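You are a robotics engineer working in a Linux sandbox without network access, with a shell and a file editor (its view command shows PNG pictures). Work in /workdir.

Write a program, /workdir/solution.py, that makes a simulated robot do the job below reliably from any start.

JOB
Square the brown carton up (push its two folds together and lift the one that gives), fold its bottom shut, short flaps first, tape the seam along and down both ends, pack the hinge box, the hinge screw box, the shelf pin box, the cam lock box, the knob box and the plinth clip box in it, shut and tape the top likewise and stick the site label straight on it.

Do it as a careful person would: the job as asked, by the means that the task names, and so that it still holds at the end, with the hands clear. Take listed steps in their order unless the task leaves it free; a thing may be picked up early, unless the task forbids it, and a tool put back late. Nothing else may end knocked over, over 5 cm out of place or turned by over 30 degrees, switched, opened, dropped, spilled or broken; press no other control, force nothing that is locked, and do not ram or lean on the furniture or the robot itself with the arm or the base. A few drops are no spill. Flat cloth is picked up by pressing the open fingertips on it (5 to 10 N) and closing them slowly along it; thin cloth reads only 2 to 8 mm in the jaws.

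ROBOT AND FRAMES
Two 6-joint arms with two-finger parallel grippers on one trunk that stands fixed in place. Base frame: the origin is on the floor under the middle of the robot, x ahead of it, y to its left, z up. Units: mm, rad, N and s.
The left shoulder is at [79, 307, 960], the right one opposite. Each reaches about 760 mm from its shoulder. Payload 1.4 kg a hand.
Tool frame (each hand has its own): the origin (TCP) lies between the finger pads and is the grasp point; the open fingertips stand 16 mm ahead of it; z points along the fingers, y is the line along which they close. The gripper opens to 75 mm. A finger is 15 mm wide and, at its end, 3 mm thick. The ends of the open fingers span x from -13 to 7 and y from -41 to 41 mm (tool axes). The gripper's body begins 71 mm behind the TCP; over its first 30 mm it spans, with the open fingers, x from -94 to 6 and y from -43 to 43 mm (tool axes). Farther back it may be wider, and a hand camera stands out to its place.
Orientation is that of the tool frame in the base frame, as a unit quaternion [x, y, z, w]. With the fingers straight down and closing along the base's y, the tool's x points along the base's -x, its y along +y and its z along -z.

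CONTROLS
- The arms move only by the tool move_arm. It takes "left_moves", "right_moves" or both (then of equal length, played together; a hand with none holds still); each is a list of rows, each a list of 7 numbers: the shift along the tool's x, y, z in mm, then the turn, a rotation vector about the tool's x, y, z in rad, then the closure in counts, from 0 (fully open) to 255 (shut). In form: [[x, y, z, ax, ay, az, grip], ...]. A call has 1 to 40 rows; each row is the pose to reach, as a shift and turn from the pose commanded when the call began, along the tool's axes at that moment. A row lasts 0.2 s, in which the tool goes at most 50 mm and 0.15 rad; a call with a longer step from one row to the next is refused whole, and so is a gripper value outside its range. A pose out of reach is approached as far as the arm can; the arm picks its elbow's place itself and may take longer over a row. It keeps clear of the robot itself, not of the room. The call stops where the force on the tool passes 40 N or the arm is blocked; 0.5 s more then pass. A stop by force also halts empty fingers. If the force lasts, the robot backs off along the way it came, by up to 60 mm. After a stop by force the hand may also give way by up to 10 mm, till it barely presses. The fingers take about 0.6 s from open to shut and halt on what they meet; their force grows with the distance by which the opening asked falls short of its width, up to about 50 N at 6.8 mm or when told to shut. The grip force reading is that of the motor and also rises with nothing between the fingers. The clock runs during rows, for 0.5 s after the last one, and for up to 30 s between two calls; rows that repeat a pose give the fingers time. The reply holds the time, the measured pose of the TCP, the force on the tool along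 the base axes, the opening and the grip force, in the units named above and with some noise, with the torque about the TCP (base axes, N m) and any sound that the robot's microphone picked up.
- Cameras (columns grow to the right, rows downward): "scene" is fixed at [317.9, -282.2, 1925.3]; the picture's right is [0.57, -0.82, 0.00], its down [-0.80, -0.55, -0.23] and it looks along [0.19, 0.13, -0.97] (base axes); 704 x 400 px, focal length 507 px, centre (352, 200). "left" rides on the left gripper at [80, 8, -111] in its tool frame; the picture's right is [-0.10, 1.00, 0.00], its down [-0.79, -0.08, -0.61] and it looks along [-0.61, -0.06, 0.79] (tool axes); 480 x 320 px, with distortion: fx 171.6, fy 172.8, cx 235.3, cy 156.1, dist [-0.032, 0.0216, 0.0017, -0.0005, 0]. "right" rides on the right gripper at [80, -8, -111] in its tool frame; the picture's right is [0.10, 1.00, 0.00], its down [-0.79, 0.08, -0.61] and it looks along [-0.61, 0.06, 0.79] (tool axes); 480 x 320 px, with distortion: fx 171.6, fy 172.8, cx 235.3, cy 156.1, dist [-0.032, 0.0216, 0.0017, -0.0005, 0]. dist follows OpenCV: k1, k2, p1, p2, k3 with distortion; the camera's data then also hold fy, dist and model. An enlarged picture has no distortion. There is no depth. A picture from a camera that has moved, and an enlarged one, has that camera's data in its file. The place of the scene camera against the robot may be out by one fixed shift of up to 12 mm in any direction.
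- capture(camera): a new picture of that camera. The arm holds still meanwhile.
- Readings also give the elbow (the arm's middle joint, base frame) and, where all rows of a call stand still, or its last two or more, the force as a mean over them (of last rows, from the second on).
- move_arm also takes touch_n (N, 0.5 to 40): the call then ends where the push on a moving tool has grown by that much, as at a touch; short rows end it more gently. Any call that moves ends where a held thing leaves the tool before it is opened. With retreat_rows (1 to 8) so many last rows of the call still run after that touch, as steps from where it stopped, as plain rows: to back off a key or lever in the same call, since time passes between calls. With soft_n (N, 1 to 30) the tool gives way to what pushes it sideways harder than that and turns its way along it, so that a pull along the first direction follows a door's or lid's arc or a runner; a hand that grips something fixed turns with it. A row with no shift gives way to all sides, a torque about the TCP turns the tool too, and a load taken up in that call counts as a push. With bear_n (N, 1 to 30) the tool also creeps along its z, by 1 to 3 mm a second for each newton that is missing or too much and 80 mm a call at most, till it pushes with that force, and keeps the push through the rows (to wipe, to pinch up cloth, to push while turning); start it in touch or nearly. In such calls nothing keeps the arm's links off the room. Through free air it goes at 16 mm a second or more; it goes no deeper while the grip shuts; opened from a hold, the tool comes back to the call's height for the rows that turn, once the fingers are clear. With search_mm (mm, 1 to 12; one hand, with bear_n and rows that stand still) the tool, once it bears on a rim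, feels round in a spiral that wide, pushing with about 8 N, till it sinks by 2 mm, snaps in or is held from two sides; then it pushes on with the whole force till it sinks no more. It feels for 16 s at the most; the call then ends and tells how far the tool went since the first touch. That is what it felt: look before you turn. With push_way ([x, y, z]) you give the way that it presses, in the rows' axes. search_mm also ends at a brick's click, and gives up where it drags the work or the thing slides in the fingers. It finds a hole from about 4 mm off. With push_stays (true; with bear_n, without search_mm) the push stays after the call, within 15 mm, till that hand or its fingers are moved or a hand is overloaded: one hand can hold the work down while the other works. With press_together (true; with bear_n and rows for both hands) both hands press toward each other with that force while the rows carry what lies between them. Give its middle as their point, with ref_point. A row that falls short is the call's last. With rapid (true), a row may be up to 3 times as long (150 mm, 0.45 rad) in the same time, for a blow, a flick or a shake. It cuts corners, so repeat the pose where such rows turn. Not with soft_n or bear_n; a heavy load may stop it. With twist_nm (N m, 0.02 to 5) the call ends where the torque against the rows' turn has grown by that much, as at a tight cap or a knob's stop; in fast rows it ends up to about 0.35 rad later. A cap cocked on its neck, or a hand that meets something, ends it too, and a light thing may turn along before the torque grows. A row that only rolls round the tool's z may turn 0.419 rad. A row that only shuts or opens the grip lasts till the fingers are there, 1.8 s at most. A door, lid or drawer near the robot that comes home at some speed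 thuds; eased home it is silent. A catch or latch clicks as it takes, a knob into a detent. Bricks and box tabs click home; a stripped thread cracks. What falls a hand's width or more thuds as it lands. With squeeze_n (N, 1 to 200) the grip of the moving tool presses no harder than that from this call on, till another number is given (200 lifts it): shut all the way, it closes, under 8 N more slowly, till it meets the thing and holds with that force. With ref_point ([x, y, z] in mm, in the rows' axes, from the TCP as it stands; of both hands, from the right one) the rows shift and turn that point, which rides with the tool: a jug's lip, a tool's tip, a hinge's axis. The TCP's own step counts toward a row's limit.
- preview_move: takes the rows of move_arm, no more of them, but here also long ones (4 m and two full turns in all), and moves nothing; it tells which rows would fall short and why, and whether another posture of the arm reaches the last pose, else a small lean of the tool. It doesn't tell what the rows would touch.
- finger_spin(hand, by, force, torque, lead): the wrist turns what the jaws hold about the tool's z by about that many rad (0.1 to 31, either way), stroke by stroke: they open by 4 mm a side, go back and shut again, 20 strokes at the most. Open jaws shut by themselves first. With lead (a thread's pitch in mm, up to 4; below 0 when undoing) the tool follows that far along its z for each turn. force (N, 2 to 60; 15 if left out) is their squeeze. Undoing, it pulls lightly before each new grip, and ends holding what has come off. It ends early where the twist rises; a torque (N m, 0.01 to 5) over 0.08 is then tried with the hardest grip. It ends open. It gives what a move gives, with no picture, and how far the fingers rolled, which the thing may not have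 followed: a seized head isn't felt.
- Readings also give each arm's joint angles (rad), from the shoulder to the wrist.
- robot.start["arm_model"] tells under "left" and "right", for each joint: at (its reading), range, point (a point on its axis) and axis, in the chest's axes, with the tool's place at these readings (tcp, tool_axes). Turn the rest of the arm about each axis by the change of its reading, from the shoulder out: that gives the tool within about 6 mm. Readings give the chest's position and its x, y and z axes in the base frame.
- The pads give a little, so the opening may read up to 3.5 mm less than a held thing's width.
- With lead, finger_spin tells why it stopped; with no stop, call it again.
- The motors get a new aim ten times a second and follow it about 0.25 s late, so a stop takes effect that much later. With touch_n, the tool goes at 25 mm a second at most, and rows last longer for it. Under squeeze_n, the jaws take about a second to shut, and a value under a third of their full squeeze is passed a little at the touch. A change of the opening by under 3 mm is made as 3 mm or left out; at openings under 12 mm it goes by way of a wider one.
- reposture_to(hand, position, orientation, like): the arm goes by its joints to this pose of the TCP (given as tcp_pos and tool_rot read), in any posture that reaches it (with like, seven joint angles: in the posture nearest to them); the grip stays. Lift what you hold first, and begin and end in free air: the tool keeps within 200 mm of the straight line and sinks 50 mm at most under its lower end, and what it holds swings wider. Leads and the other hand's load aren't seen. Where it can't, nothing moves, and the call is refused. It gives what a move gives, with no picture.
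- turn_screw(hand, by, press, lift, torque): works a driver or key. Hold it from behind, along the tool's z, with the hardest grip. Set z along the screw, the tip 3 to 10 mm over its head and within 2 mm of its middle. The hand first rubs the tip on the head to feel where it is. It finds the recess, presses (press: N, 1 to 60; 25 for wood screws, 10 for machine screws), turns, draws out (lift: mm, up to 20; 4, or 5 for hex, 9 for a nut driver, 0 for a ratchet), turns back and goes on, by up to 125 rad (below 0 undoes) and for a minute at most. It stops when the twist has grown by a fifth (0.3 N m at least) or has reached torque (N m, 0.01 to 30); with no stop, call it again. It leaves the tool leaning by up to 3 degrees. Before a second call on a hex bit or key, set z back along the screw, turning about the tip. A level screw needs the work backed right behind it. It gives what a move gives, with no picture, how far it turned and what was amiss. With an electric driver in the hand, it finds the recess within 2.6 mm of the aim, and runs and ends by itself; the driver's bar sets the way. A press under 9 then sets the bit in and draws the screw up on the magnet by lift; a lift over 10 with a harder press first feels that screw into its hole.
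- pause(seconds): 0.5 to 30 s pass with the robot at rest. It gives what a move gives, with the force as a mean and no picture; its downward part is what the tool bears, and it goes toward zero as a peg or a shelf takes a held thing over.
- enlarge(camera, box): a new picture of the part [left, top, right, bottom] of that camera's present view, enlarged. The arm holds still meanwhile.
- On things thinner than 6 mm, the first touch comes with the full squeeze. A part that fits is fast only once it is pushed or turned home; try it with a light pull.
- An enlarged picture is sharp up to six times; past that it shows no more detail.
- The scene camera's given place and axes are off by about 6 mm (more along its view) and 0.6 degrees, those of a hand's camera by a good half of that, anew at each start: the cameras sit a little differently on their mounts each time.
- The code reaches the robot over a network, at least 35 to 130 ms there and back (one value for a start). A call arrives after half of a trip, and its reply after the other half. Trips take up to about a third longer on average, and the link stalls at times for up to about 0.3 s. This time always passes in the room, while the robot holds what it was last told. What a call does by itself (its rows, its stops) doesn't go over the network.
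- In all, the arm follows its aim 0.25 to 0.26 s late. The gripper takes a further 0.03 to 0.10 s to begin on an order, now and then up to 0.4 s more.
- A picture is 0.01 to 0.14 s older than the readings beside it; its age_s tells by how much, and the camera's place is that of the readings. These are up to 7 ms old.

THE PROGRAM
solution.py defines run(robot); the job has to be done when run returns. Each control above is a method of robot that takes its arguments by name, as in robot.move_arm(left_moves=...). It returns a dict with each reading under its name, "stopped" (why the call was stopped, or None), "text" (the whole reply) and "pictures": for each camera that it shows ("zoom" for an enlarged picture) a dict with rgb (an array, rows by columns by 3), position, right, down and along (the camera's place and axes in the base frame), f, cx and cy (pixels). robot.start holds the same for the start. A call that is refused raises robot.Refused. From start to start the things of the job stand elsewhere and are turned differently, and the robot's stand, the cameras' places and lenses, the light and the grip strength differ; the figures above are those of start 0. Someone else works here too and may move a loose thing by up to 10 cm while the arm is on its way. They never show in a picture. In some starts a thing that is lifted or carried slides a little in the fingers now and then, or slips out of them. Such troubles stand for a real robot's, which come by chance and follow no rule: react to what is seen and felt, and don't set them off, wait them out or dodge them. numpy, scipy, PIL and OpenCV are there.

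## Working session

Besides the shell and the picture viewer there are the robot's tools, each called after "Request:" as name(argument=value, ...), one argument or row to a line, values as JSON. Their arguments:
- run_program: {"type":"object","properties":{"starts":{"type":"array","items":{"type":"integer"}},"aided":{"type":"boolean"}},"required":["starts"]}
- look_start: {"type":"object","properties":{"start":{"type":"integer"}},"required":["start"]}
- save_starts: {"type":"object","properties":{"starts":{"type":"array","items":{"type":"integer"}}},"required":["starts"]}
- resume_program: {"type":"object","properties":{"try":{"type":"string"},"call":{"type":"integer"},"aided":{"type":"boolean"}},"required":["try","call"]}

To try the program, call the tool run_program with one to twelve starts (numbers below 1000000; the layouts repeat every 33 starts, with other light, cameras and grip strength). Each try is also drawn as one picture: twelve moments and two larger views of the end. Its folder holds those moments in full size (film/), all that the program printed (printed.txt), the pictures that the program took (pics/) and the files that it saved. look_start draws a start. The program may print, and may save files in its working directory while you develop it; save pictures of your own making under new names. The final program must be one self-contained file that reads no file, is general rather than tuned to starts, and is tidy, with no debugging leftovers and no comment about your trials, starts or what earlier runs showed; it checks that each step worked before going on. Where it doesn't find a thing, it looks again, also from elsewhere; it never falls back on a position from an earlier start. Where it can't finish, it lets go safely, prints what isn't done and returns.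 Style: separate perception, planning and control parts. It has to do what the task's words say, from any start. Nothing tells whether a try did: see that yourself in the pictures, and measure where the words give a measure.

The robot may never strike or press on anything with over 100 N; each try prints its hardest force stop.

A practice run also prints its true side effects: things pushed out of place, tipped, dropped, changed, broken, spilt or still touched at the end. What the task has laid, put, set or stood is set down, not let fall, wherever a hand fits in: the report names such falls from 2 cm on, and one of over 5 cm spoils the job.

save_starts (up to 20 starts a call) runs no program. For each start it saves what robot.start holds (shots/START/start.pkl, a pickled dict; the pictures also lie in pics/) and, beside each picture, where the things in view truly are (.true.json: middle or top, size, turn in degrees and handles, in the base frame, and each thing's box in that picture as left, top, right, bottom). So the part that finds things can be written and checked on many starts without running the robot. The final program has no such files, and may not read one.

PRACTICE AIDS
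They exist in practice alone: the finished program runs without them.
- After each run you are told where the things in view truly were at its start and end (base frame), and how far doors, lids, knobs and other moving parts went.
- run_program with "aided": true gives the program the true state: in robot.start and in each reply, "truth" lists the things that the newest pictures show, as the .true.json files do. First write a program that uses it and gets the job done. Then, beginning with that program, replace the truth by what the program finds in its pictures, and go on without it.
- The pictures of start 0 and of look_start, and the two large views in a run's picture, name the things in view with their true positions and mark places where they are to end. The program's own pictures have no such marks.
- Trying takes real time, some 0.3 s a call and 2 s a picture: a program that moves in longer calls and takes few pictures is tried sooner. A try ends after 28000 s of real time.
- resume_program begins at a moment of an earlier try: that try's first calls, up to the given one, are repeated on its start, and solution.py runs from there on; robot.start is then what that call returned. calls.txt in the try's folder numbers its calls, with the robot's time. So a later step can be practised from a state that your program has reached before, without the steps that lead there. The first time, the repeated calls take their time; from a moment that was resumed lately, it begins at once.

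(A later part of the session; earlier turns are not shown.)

View /tmp/m1.png

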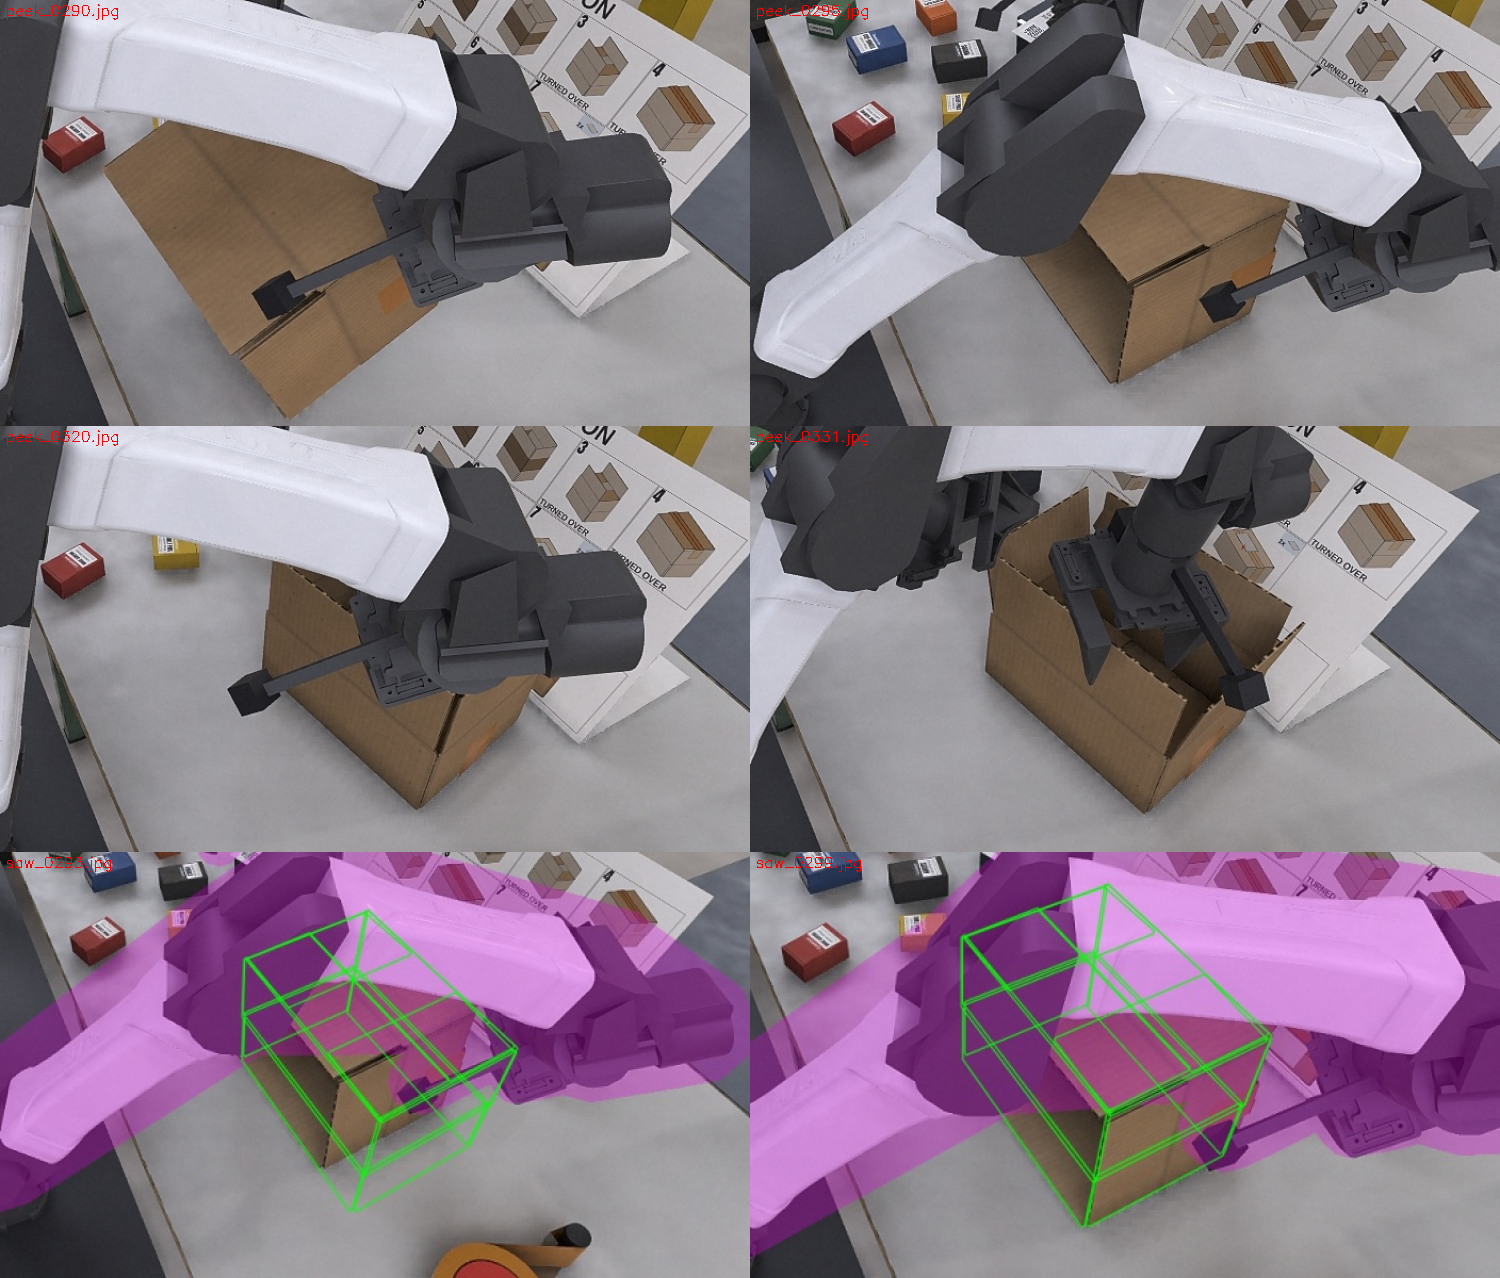

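View /tmp/m.png

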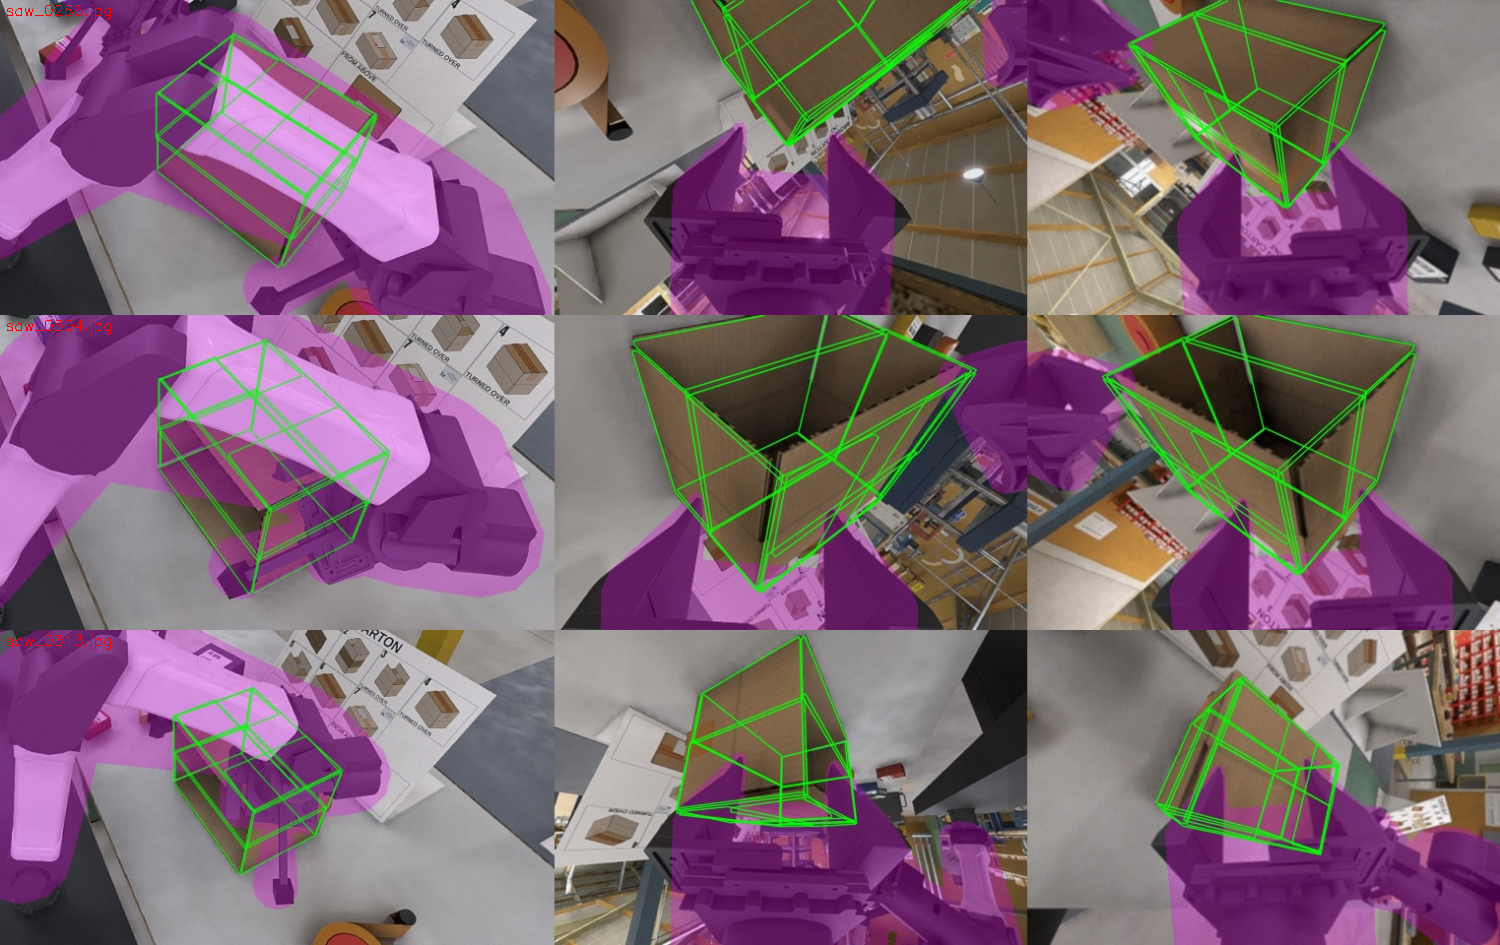

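```bash
cd /workdir/dev; wc -l [a-z]_*.py; cat n_lookout.py
```

```text
   140 a_geometry.py
   143 b_arm.py
   175 c_space.py
   222 d_vision.py
   495 e_things.py
    95 f_calibration.py
   660 g_moves.py
   358 h_planner.py
   206 m_rig.py
   218 n_lookout.py
   714 p_skills.py
    96 z_job.py
  3522 total


# ======================================================================================
# Control: looking
# ======================================================================================

class Lookout:
    """Takes the pictures and keeps the world up to date with them."""

    ASIDE = {"left": (75, -15, 115, 65, 0, 0), "right": (-100, -15, 115, 65, 0, 0)}
    SURVEY_POSTURES = {
        "left": ((-5, 10, 100, 10, -45, 105), (-60, 0, 145, 15, 50, 100), (-10, -10, 90, 75, 0, 15),
                 (-30, 10, 70, 80, -20, -15), (-35, -10, 100, 55, -20, -55), (-50, 10, 105, 15, 5, -100),
                 (-15, 10, 130, -15, -50, -95), (20, 0, 120, 80, -50, -105)),
        "right": ((-70, 10, 115, 55, 60, 95), (-25, -10, 145, 65, 65, 85), (-5, 10, 135, -30, 70, 100),
                  (55, -10, 130, 20, -15, 65), (15, 10, 100, 45, 0, -10), (75, -5, 145, 75, -65, -55),
                  (55, 10, 90, 70, -20, -105), (-5, -5, 125, -15, 60, -85))}
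    ANY_YAW, SLIGHT_YAW = np.arange(0, 180, 15) * DEG, np.arange(-48, 49, 8) * DEG

    def __init__(self, rig, world):
        self.rig, self.world, self.drift, self.whites = rig, world, Pose(), {}
        self.wide = {camera: View(picture, camera) for camera, picture in rig.robot.start["pictures"].items()}
        self.seats = {side: hand.read.inv() @ self.wide[side].told for side, hand in rig.hands.items()}

    def whole(self, camera):
        """The camera's whole view as it is placed now, without a new picture."""
        wide = self.wide[camera]
        wide.pose = self.rig.hands[camera].at @ self.seats[camera] if camera in SIDES else self.drift @ wide.told
        return wide

    def view(self, camera, points=None):
        """A new picture of the part of a camera's view that holds these points."""
        wide, hand = self.whole(camera), self.rig.hands.get(camera)
        box = (0, 0, *wide.size) if points is None else wide.box_round(points)
        reply = self.rig.robot.enlarge(camera=camera, box=[int(value) for value in box])
        view = View(reply["pictures"]["zoom"], camera, hand and hand.read)
        view.pose = hand.arm.camera(hand.read, view.told)[0] if hand else self.drift @ view.told
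        view.white = self.whites.get(camera, view.white)
        view.hide([HEAD_BALLS], 6)
        for each in self.rig.hands.values():
            parts = arm_parts(each.arm, each.arm.joints(each.read) + each.arm.offsets, each.at, each.gap)
            if each is hand:
                view.hide(parts[:3], 2)
            else:
                view.hide(parts, 6)
                view.hide([placed(each.at, each.load.balls)], 2)
        return view

    def region(self, centre, half, height):
        return cuboid((-half[0], -half[1], 0), (*half, height)) + centre

    def step_aside(self, hand):
        self.rig.travel(hand, Step(hand.arm.chain(vec(*self.ASIDE[hand.side]) * DEG)[1]), self.world.blocks())

    def clear_away(self, hands):
        """Take these hands aside as far as they have a free way; one may have to wait for the other."""
        waiting = list(hands)
        for hand in waiting * 2:
            if hand in waiting:
                with contextlib.suppress(Barred):
                    self.step_aside(hand)
                    waiting.remove(hand)

    def shows(self, camera, point):
        wide = self.whole(camera)
        return (wide.pose.inv() @ point)[2] > 60 and np.all(np.abs(wide.project(point) / wide.size - 0.5) < 0.5)

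    def views_of(self, thing, corners, reach):
        """New pictures round a thing's corners from each camera that has them in view and doesn't carry it."""
        points = cuboid(corners.min(0) - (reach, reach, 0), corners.max(0) + (reach, reach, 0))
        carriers = [side for side, hand in self.rig.hands.items() if hand.thing and hand.thing.name == thing.name]
        views = [self.view(camera, points) for camera in self.wide
                 if camera not in carriers and self.shows(camera, points.mean(0))]
        on_table = thing.loose and thing is not self.world.carton
        return [self.screened(view, points.mean(0)) for view in views] if on_table else views

    def screened(self, view, point):
        """The view, with those of the carton's panels marked that stand before a point."""
        for screen in self.world.carton.screens(view.pose.p, point):
            fill_hull(view.hidden, view.project(screen))
        return view

    def find(self, thing):
        """Locate a thing anew: where it was, then farther round, then with the hands looking from elsewhere.

        If it may also be in other states, the one that matches best is taken. A surprise needs a better match.
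        """
        for stage, needed in enumerate(np.maximum(((0.6, 0.72), (0, 0.72), (0, 0.6), (0, 0)), thing.enough)):
            states = [state.supposed() for state in (thing, *thing.other_states)]
            corners = np.vstack([state.corners() for state in states])
            if stage > 1:
                self.look_from_elsewhere(corners.mean(0), 110 + 90 * stage)
            reach, turns = (thing.strays, thing.turns) if stage else (25, vec(0, -6, 6) * DEG)
            views = self.views_of(thing, corners, reach + 5)
            fits = {state: fit for state in states
                    if views and (fit := state.locate(views, state.place.p, (reach, reach), state.place.yaw + turns))}
            best = max(fits, key=lambda state: fits[state].agreement + 0.03 * (state is states[0]), default=None)
            surprise = best is not states[0] or thing.place.gap(best.place)[0] > 30
            if best and fits[best].agreement > needed[int(surprise)] and fits[best].spread[:2].max() < thing.vaguest:
                vars(thing).update(vars(best), other_states=())
                return
        raise Trouble(f"the {thing.name} is not to be seen")

    def look_from_elsewhere(self, point, distance):
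        """Let the idle hands watch a point; those that can't get out of the other cameras' way."""
        idle = [hand for hand in self.rig.hands.values() if not hand.busy]
        self.clear_away([hand for hand in idle if not self.watch(hand, point, distance=distance)])

    def glimpse(self, thing):
        """Take as the rough place of a thing whose outline can't be made out that of its colour."""
        rough = thing.supposed()
        if not rough.spot(self.views_of(thing, thing.corners(), 145), thing.place.p, (140, 140), self.ANY_YAW):
            raise Trouble(f"the {thing.name} is not to be seen")
        thing.place = rough.place

    def see_short_flaps(self):
        carton = self.world.carton
        views = self.views_of(carton, carton.supposed(flaps=np.zeros(4)).corners(), 10)
        short = [carton.shown_angle(flap, views) for flap in (Carton.LEFT, Carton.RIGHT)]
        log('   short flaps', I(carton.flaps[:2] / DEG), '->', I(np.array(short) / DEG))  # dev
        carton.flaps = np.append(short, carton.flaps[2:])

    def long_flap_stands(self):
        carton = self.world.carton
        views = self.views_of(carton, np.vstack([carton.corners(), carton.top() @ (EZ * 55)]), 10)
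        log('   sprung', *(carton.looks_sprung(flap, views) for flap in (Carton.NEAR, Carton.FAR)))  # dev
        return any(carton.looks_sprung(flap, views) > 0.55 for flap in (Carton.NEAR, Carton.FAR))

    def gun_in_hand(self, place):
        """The gun's place in the right hand's tool frame as that hand's camera sees it, searched from this one."""
        view = self.view("right")
        view.pose, view.hidden = self.seats["right"], np.zeros_like(view.hidden)
        return Gun.in_hand(view, place)

    def watch(self, hand, point, taken=np.zeros((0, 4)), **given):
        """Take a hand to where its camera sees a point, clear of the room taken; False if it gets to none."""
        glance, blocks = Glance(Pose(point), side=hand.side, camera=self.seats[hand.side], **given), self.world.blocks()
        taken = np.vstack([taken, self.rig.hands[other(hand.side)].balls()]) + (0, 0, 0, 35)
        glance = glance.suited({hand.side: hand.arm}, Obstacles(blocks, taken))
        if glance.ease > 0.2:
            with contextlib.suppress(Barred):
                self.rig.travel(hand, Step(glance.outline()[0].pose), blocks)
                return True
        return False

    def give_way(self, hand, point, taken):
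        """Take an idle hand out of the room that the other arm needs, if possible to where it sees a point."""
        if Obstacles(STAND[1:2], taken).gaps(hand.balls()).min() < 35 and not self.watch(hand, point, taken):
            self.step_aside(hand)

    def boxes_moved(self):
        """Look from above whether the loose boxes are still where they were, and find those that are not."""
        boxes = self.world.loose_boxes()
        view = boxes and self.view("scene", np.vstack([box.corners() + shift for box in boxes for shift in (-20, 20)]))
        missing = {box: box.place for box in boxes if box.missing_from(self.screened(view, box.place.p))}
        for box in missing:
            self.find(box)
        return any(box.place.gap(place)[0] > 8 for box, place in missing.items())

    def searches(self):
        """For each thing, the middle and half size of the part of the table to search, and its yaws."""
        world, z = self.world, self.world.height
        searches = {box: (vec(480, 140, z), (290, 300), self.ANY_YAW) for box in world.boxes}
        searches[world.carton] = (vec(460, -280, z), (200, 220), self.SLIGHT_YAW)
        searches[world.gun] = (vec(500, -610, z), (220, 200), self.SLIGHT_YAW)
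        searches[world.label] = (vec(620, 60, z), (180, 220), self.SLIGHT_YAW)
        searches[world.card] = (vec(700, -220, z), (250, 250), self.SLIGHT_YAW / 2)
        return searches

    def survey(self):
        """Look at the table from above and from both hands, calibrate, and locate everything."""
        rig, world = self.rig, self.world
        for hand in (rig.right, rig.left):
            self.step_aside(hand)
        self.whites["scene"] = table_colour([self.view("scene")], world.height)
        overviews = [self.view("scene", self.region((x, y, world.height), half, 60))
                     for x, y, half in ((480, 140, (270, 270)), (480, -400, (280, 370)), (740, -220, (260, 400)))]
        close = {side: self.tour(hand) for side, hand in rig.hands.items()}
        self.make_out(overviews + close["left"] + close["right"])
        for hand in rig.hands.values():
            hand.aim = hand.arm.real(hand.told)
        world.surveyed = True

    def tour(self, hand):
        """Pictures of the table from a hand in a round of postures."""
        views = []
        for posture in self.SURVEY_POSTURES[hand.side]:
            self.rig.travel(hand, Step(hand.arm.chain(vec(*posture) * DEG)[1]), self.world.blocks())
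            self.rig.note(self.rig.robot.pause(seconds=0.5))
            views.append(self.view(hand.side))
        self.step_aside(hand)
        self.whites[hand.side] = table_colour(views, self.world.height)
        for view in views:
            view.white = self.whites[hand.side]
        return views

    def make_out(self, views):
        """Calibrate on the plainest things, calibrate again on more of them, and make sure of the rest."""
        world, calibration = self.world, None
        arms = {side: hand.arm for side, hand in self.rig.hands.items()}
        *bright_boxes, dark_box = sorted(world.boxes, key=lambda box: isinstance(box, DarkBox))
        for large, reaches in ([world.carton], (75, 20)), ([world.carton, world.gun, world.label], (25,)):
            seen = [thing for thing in large + bright_boxes if thing.spot(views, *self.searches()[thing])]
            for thing in large:
                if thing not in seen:
                    raise Trouble(f"the {thing.name} is nowhere to be seen")
            calibration = Calibration(arms, views, seen, calibration)
            agreeing = calibration.solve(reaches)
            self.drift, world.height = calibration.drift, calibration.height
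        if min(agreeing.values()) < 5:
            raise Trouble("the cameras do not agree on what lies on the table")
        dark_box.lookalikes = [world.label.place @ cuboid(*Label.FEEDER)]
        for box in world.boxes:
            if not box.single_out(views, *self.searches()[box]):
                raise Trouble(f"the {box.name} is nowhere to be seen")
        world.card.spot(views, *self.searches()[world.card])
        world.edge = table_edge(views, world.height, world.things())
        world.leftmost = max(thing.corners()[:, 1].max() for thing in world.things())
```

```bash
cd /workdir/dev; cat d_vision.py
```

```text
# ======================================================================================
# Perception: pictures, colours and the fitting of shapes to them
# ======================================================================================

class View:
    """A picture with its camera; white is the colour that the table has in it."""

    def __init__(self, picture, camera="scene", read=None):
        self.camera, self.read = camera, read
        self.rgb = np.ascontiguousarray(picture["rgb"], np.uint8)
        axes = np.column_stack([picture["right"], picture["down"], picture["along"]])
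        self.pose = self.told = Pose(picture["position"], Rotation.from_matrix(axes).as_matrix())
        self.f = vec(picture["f"], picture.get("fy", picture["f"]))
        self.centre = vec(picture["cx"], picture["cy"]) - 0.5
        self.size = vec(self.rgb.shape[1], self.rgb.shape[0])
        self.white = vec(150, 150, 150)
        self.hidden = np.zeros(self.rgb.shape[:2], np.float32)

    def project(self, points):
        local = self.pose.inv() @ points
        return self.centre + self.f * local[..., :2] / np.maximum(local[..., 2:], 10.0)

    def mm_per_pixel(self, points):
        return np.maximum((points - self.pose.p) @ self.pose.R[:, 2], 10.0) / self.f[0]

    def sees(self, point):
        return (self.pose.inv() @ point)[2] > 60 and sample(self.hidden, [[self.project(point)]], 1.0)[0, 0] < 0.5

    def rays(self, pixels):
        flat = (np.asarray(pixels, float) - self.centre) / self.f
        return np.concatenate([flat, np.ones(flat.shape[:-1] + (1,))], -1) @ self.pose.R.T

    def at_height(self, pixels, z):
        rays = self.rays(pixels)
        return self.pose.p + rays * (z - self.pose.p[2]) / rays[..., 2:]

    def box_round(self, points):
        """The part of the picture, in its own proportions, that holds these points."""
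        pixels = self.project(np.asarray(points, float))
        low, high = np.clip(pixels.min(0), 0, self.size), np.clip(pixels.max(0), 0, self.size)
        half = self.size / 2 * float(np.clip(((high - low) / self.size).max(), 1 / 6, 1))
        middle = np.clip((low + high) / 2, half, self.size - half)
        return np.concatenate([middle - half, middle + half]).round()

    def hide(self, parts, margin):
        """Mark as not seen what the hull of each group of balls covers."""
        for balls in parts:
            ahead = balls[(self.pose.inv() @ balls[:, :3])[:, 2] > balls[:, 3]]
            rims = [Pose.aimed(ball[:3], ball[:3] - self.pose.p, self.pose.R[:, 0]) @ ring(ball[3] + margin)
                    for ball in ahead]
            if rims:
                fill_hull(self.hidden, self.project(np.vstack(rims)))

    def tone(self):
        """Redness, blueness and lightness against the table."""
        logs = np.log((cv2.GaussianBlur(self.rgb.astype(np.float32), (0, 0), 0.7) + 8) / np.float32(self.white + 8))
        return logs[..., 0] - logs[..., 1], logs[..., 2] - logs[..., 1], logs[..., 1]

    def likeness(self, *colours):
        """From 0 to 1: how much each pixel looks like one of these colours."""
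        red, blue, light = self.tone
        found = []
        for colour in colours:
            grey = ramp(np.hypot(red, blue), 0.2, 0.1)
            if colour == "black":
                found.append(grey * ramp(light, -0.5, -0.9))
            elif colour == "white":
                found.append(grey * ramp(light, 0.0, 0.25))
            else:
                against = (red + 1j * blue) / complex(*COLOURS[colour])
                found.append(ramp(against.real, 0.25, 0.75) * ramp(against.real, 1.9, 1.5)
                             * ramp(np.abs(np.angle(against)), 0.4, 0.2))
        return np.max(found, 0).astype(np.float32)


COLOURS = {"brown": (0.19, -0.26), "blue": (-0.2, 0.34), "red": (0.69, -0.06), "yellow": (0.165, -0.83),
           "green": (-0.245, -0.235), "orange": (0.54, -0.44), "amber": (0.385, -0.67), "scarlet": (0.94, -0.08)}


def ramp(values, none, full):
    return np.clip((values - none) / (full - none), 0, 1)


def fill_hull(image, pixels, value=1.0):
    corners = np.clip(np.round(pixels * 8), -1e5, 1e5).astype(np.int32)
    cv2.fillConvexPoly(image, cv2.convexHull(corners), value, shift=3)


def sample(image, pixels, outside=0.0):
    """The image's values at a table of pixel places."""
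    image, pixels = np.asarray(image, np.float32), np.asarray(pixels, np.float32)
    return cv2.remap(image, pixels[..., 0], pixels[..., 1], cv2.INTER_LINEAR, borderValue=outside)


def plane_grid(frame, half, step):
    """Points of a frame's xy plane: rows follow y and columns x."""
    x, y = np.meshgrid(*(np.arange(-round(h / step), round(h / step) + 1) * step for h in half))
    return frame @ np.stack([x, y, np.zeros_like(x)], -1)


def layers(solids):
    """Convex solids cut into a few level layers: the height of each, and the outlines in it."""
    clouds = [np.vstack([(solid[:, None] * share + solid * (1 - share)).reshape(-1, 3) for share in (0, 0.2, 0.4)])
              for solid in solids]
    low, high = np.vstack(solids)[:, 2].min() - 0.1, np.vstack(solids)[:, 2].max() + 0.1
    bounds = np.linspace(low, high, 1 + int(np.clip((high - low) / 12, 1, 6)))
    for bottom, top in zip(bounds, bounds[1:]):
        parts = [cloud[(cloud[:, 2] >= bottom) & (cloud[:, 2] <= top), :2] for cloud in clouds]
        yield (bottom + top) / 2, [cv2.convexHull(part.astype(np.float32))[:, 0] for part in parts if len(part)]


def search_shape(sights, solids, centre, half, yaws, step):
    """Scored level frames, best first, at which the solids cover much evidence and have little round them."""
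    span = int(np.linalg.norm(np.vstack(solids)[:, :2], axis=1).max() / step) + 5
    scores = []
    for height, outlines in layers(solids):
        points = plane_grid(Pose(centre + EZ * height), np.add(half, span * step), step)
        votes = voters = 0
        for view, evidence in sights:
            pixels = view.project(points)
            seen = 1 - sample(view.hidden, pixels, 1.0)
            votes, voters = votes + seen * (sample(evidence, pixels) - 0.4), voters + seen
        votes = votes / np.maximum(voters, max(1.0, len(sights) / 3))
        scores.append([])
        for yaw in yaws:
            inside = np.zeros((2 * span + 1,) * 2, np.float32)
            for outline in outlines:
                fill_hull(inside, outline @ turn(EZ, yaw)[:2, :2].T / step + span)
            around = cv2.dilate(inside, np.ones((7, 7), np.uint8)) - inside
            kernel = inside / max(inside.sum(), 1) - 0.5 * around / max(around.sum(), 1)
            scores[-1].append(cv2.filter2D(votes, -1, kernel, borderType=cv2.BORDER_CONSTANT)[span:-span, span:-span])
    found = []
    for yaw, table in zip(yaws, np.mean(scores, 0)):
        _, score, _, place = cv2.minMaxLoc(table)
        shift = (place - (vec(*table.shape[::-1]) - 1) / 2) * step
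        found.append((score, Pose.flat(*(centre[:2] + shift), centre[2], yaw)))
    return sorted(found, key=lambda entry: -entry[0])


class Marks:
    """Points along the outline of convex solids, and where the evidence ends near each of them."""

    def __init__(self, view, evidence, solids, reach, spacing):
        self.view = view
        corners = np.vstack(solids)
        pixels, cover = view.project(corners), np.zeros_like(view.hidden)
        ends, shares, first = [(0, 1)], [0.5], 0
        for solid in solids:
            own = pixels[first:first + len(solid)]
            fill_hull(cover, own)
            hull = cv2.convexHull(own.astype(np.float32), returnPoints=False)[:, 0] + first
            for a, b in zip(hull, np.roll(hull, -1)):
                length = np.linalg.norm(pixels[b] - pixels[a]) * view.mm_per_pixel(corners[a])
                count = min(round(length / spacing), 60)
                ends += [(a, b)] * count
                shares += [(k + 0.5) / count for k in range(count)]
            first += len(solid)
        self.ends, self.shares = np.array(ends), np.array(shares)[:, None]
        points = self.points(corners)
        along = pixels[self.ends[:, 1]] - pixels[self.ends[:, 0]]
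        normals = along[:, ::-1] * (1, -1) / (np.linalg.norm(along, axis=1, keepdims=True) + 1e-9)
        marks, scale = view.project(points), view.mm_per_pixel(points)[:, None]
        offsets = np.arange(-reach - 4, reach + 4.1, 0.5)
        lines = marks[:, None] + (normals / scale)[:, None] * offsets[:, None]
        covered = sample(view.hidden, lines, 1.0) > 0.1
        keep = (sample(cover, (marks + 2.5 * normals)[None])[0] < 0.5) & (scale[:, 0] * view.f[0] > 40)
        keep &= ~covered[:, np.abs(offsets) <= 3].any(1) & (np.arange(len(keep)) > 0)
        falls = -ndimage.gaussian_filter1d(sample(evidence, lines), 2.5, axis=1, order=1) * 6.3
        falls[ndimage.maximum_filter1d(covered, 9, axis=1)] = 0
        peaks = falls * (falls == ndimage.maximum_filter1d(falls, 5, axis=1))
        best = np.argmax(peaks * (1 - 0.5 * np.abs(offsets) / (reach + 2)), axis=1)[keep]
        crest = np.maximum(falls[keep] - 0.7 * falls[keep, best, None], 1e-9)
        crest = crest * (np.abs(offsets - offsets[best, None]) < 3)
        self.ends, self.shares, self.normals = self.ends[keep], self.shares[keep], (normals * scale)[keep]
        self.found = np.sum(lines[keep] * crest[..., None], 1) / crest.sum(1, keepdims=True)
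        self.strong = falls[keep, best] > 0.25

    def points(self, corners):
        return corners[self.ends[:, 0]] * (1 - self.shares) + corners[self.ends[:, 1]] * self.shares

    def misses(self, corners):
        """How many millimetres the outline of these corners lies outside each clear edge."""
        return np.sum((self.view.project(self.points(corners)) - self.found) * self.normals, 1)[self.strong]


Fit = collections.namedtuple("Fit", "values agreement spread")


def fit_shape(sights, solids_of, values, leeway, reaches=(10, 5, 3), spacing=8.0):
    """Adjust a shape's values till its outline lies on the evidence in each (view, evidence) pair.

    The fit tells the share of the visible outline that agrees, and how well each value is known.
    """
    start = values = np.array(values, float)
    leeway = np.array(leeway, float)
    for reach in reaches:
        solids = solids_of(values)
        marks = [Marks(view, evidence, solids, reach, spacing) for view, evidence in sights]

        def misses(trial):
            corners = np.vstack(solids_of(trial))
            return np.concatenate([mark.misses(corners) for mark in marks])

        missed = misses(values)
        slopes = np.column_stack([misses(values + nudge) - missed for nudge in np.diag(leeway) / 100]) * 100
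        step, knowledge = robust_step(slopes, missed, (values - start) / leeway, max(1.0, reach / 4))
        values = values + step * leeway
    agreeing = np.sum(np.abs(misses(values)) < 2.5) / max(sum(len(mark.strong) for mark in marks), 12)
    return Fit(values, agreeing, np.sqrt(np.diag(np.linalg.inv(knowledge))) * leeway)


def robust_step(slopes, misses, strays, tolerance):
    """The step that removes the misses, outliers aside, and keeps the values near their prior."""
    step = np.zeros(len(strays))
    for widening in (4, 2, 1, 1):
        weights = 0.25 / (1 + ((misses + slopes @ step) / (tolerance * widening)) ** 2)
        knowledge = slopes.T @ (slopes * weights[:, None]) + np.eye(len(step))
        step = -np.linalg.solve(knowledge, slopes.T @ (weights * misses) + strays)
    return step, knowledge
```

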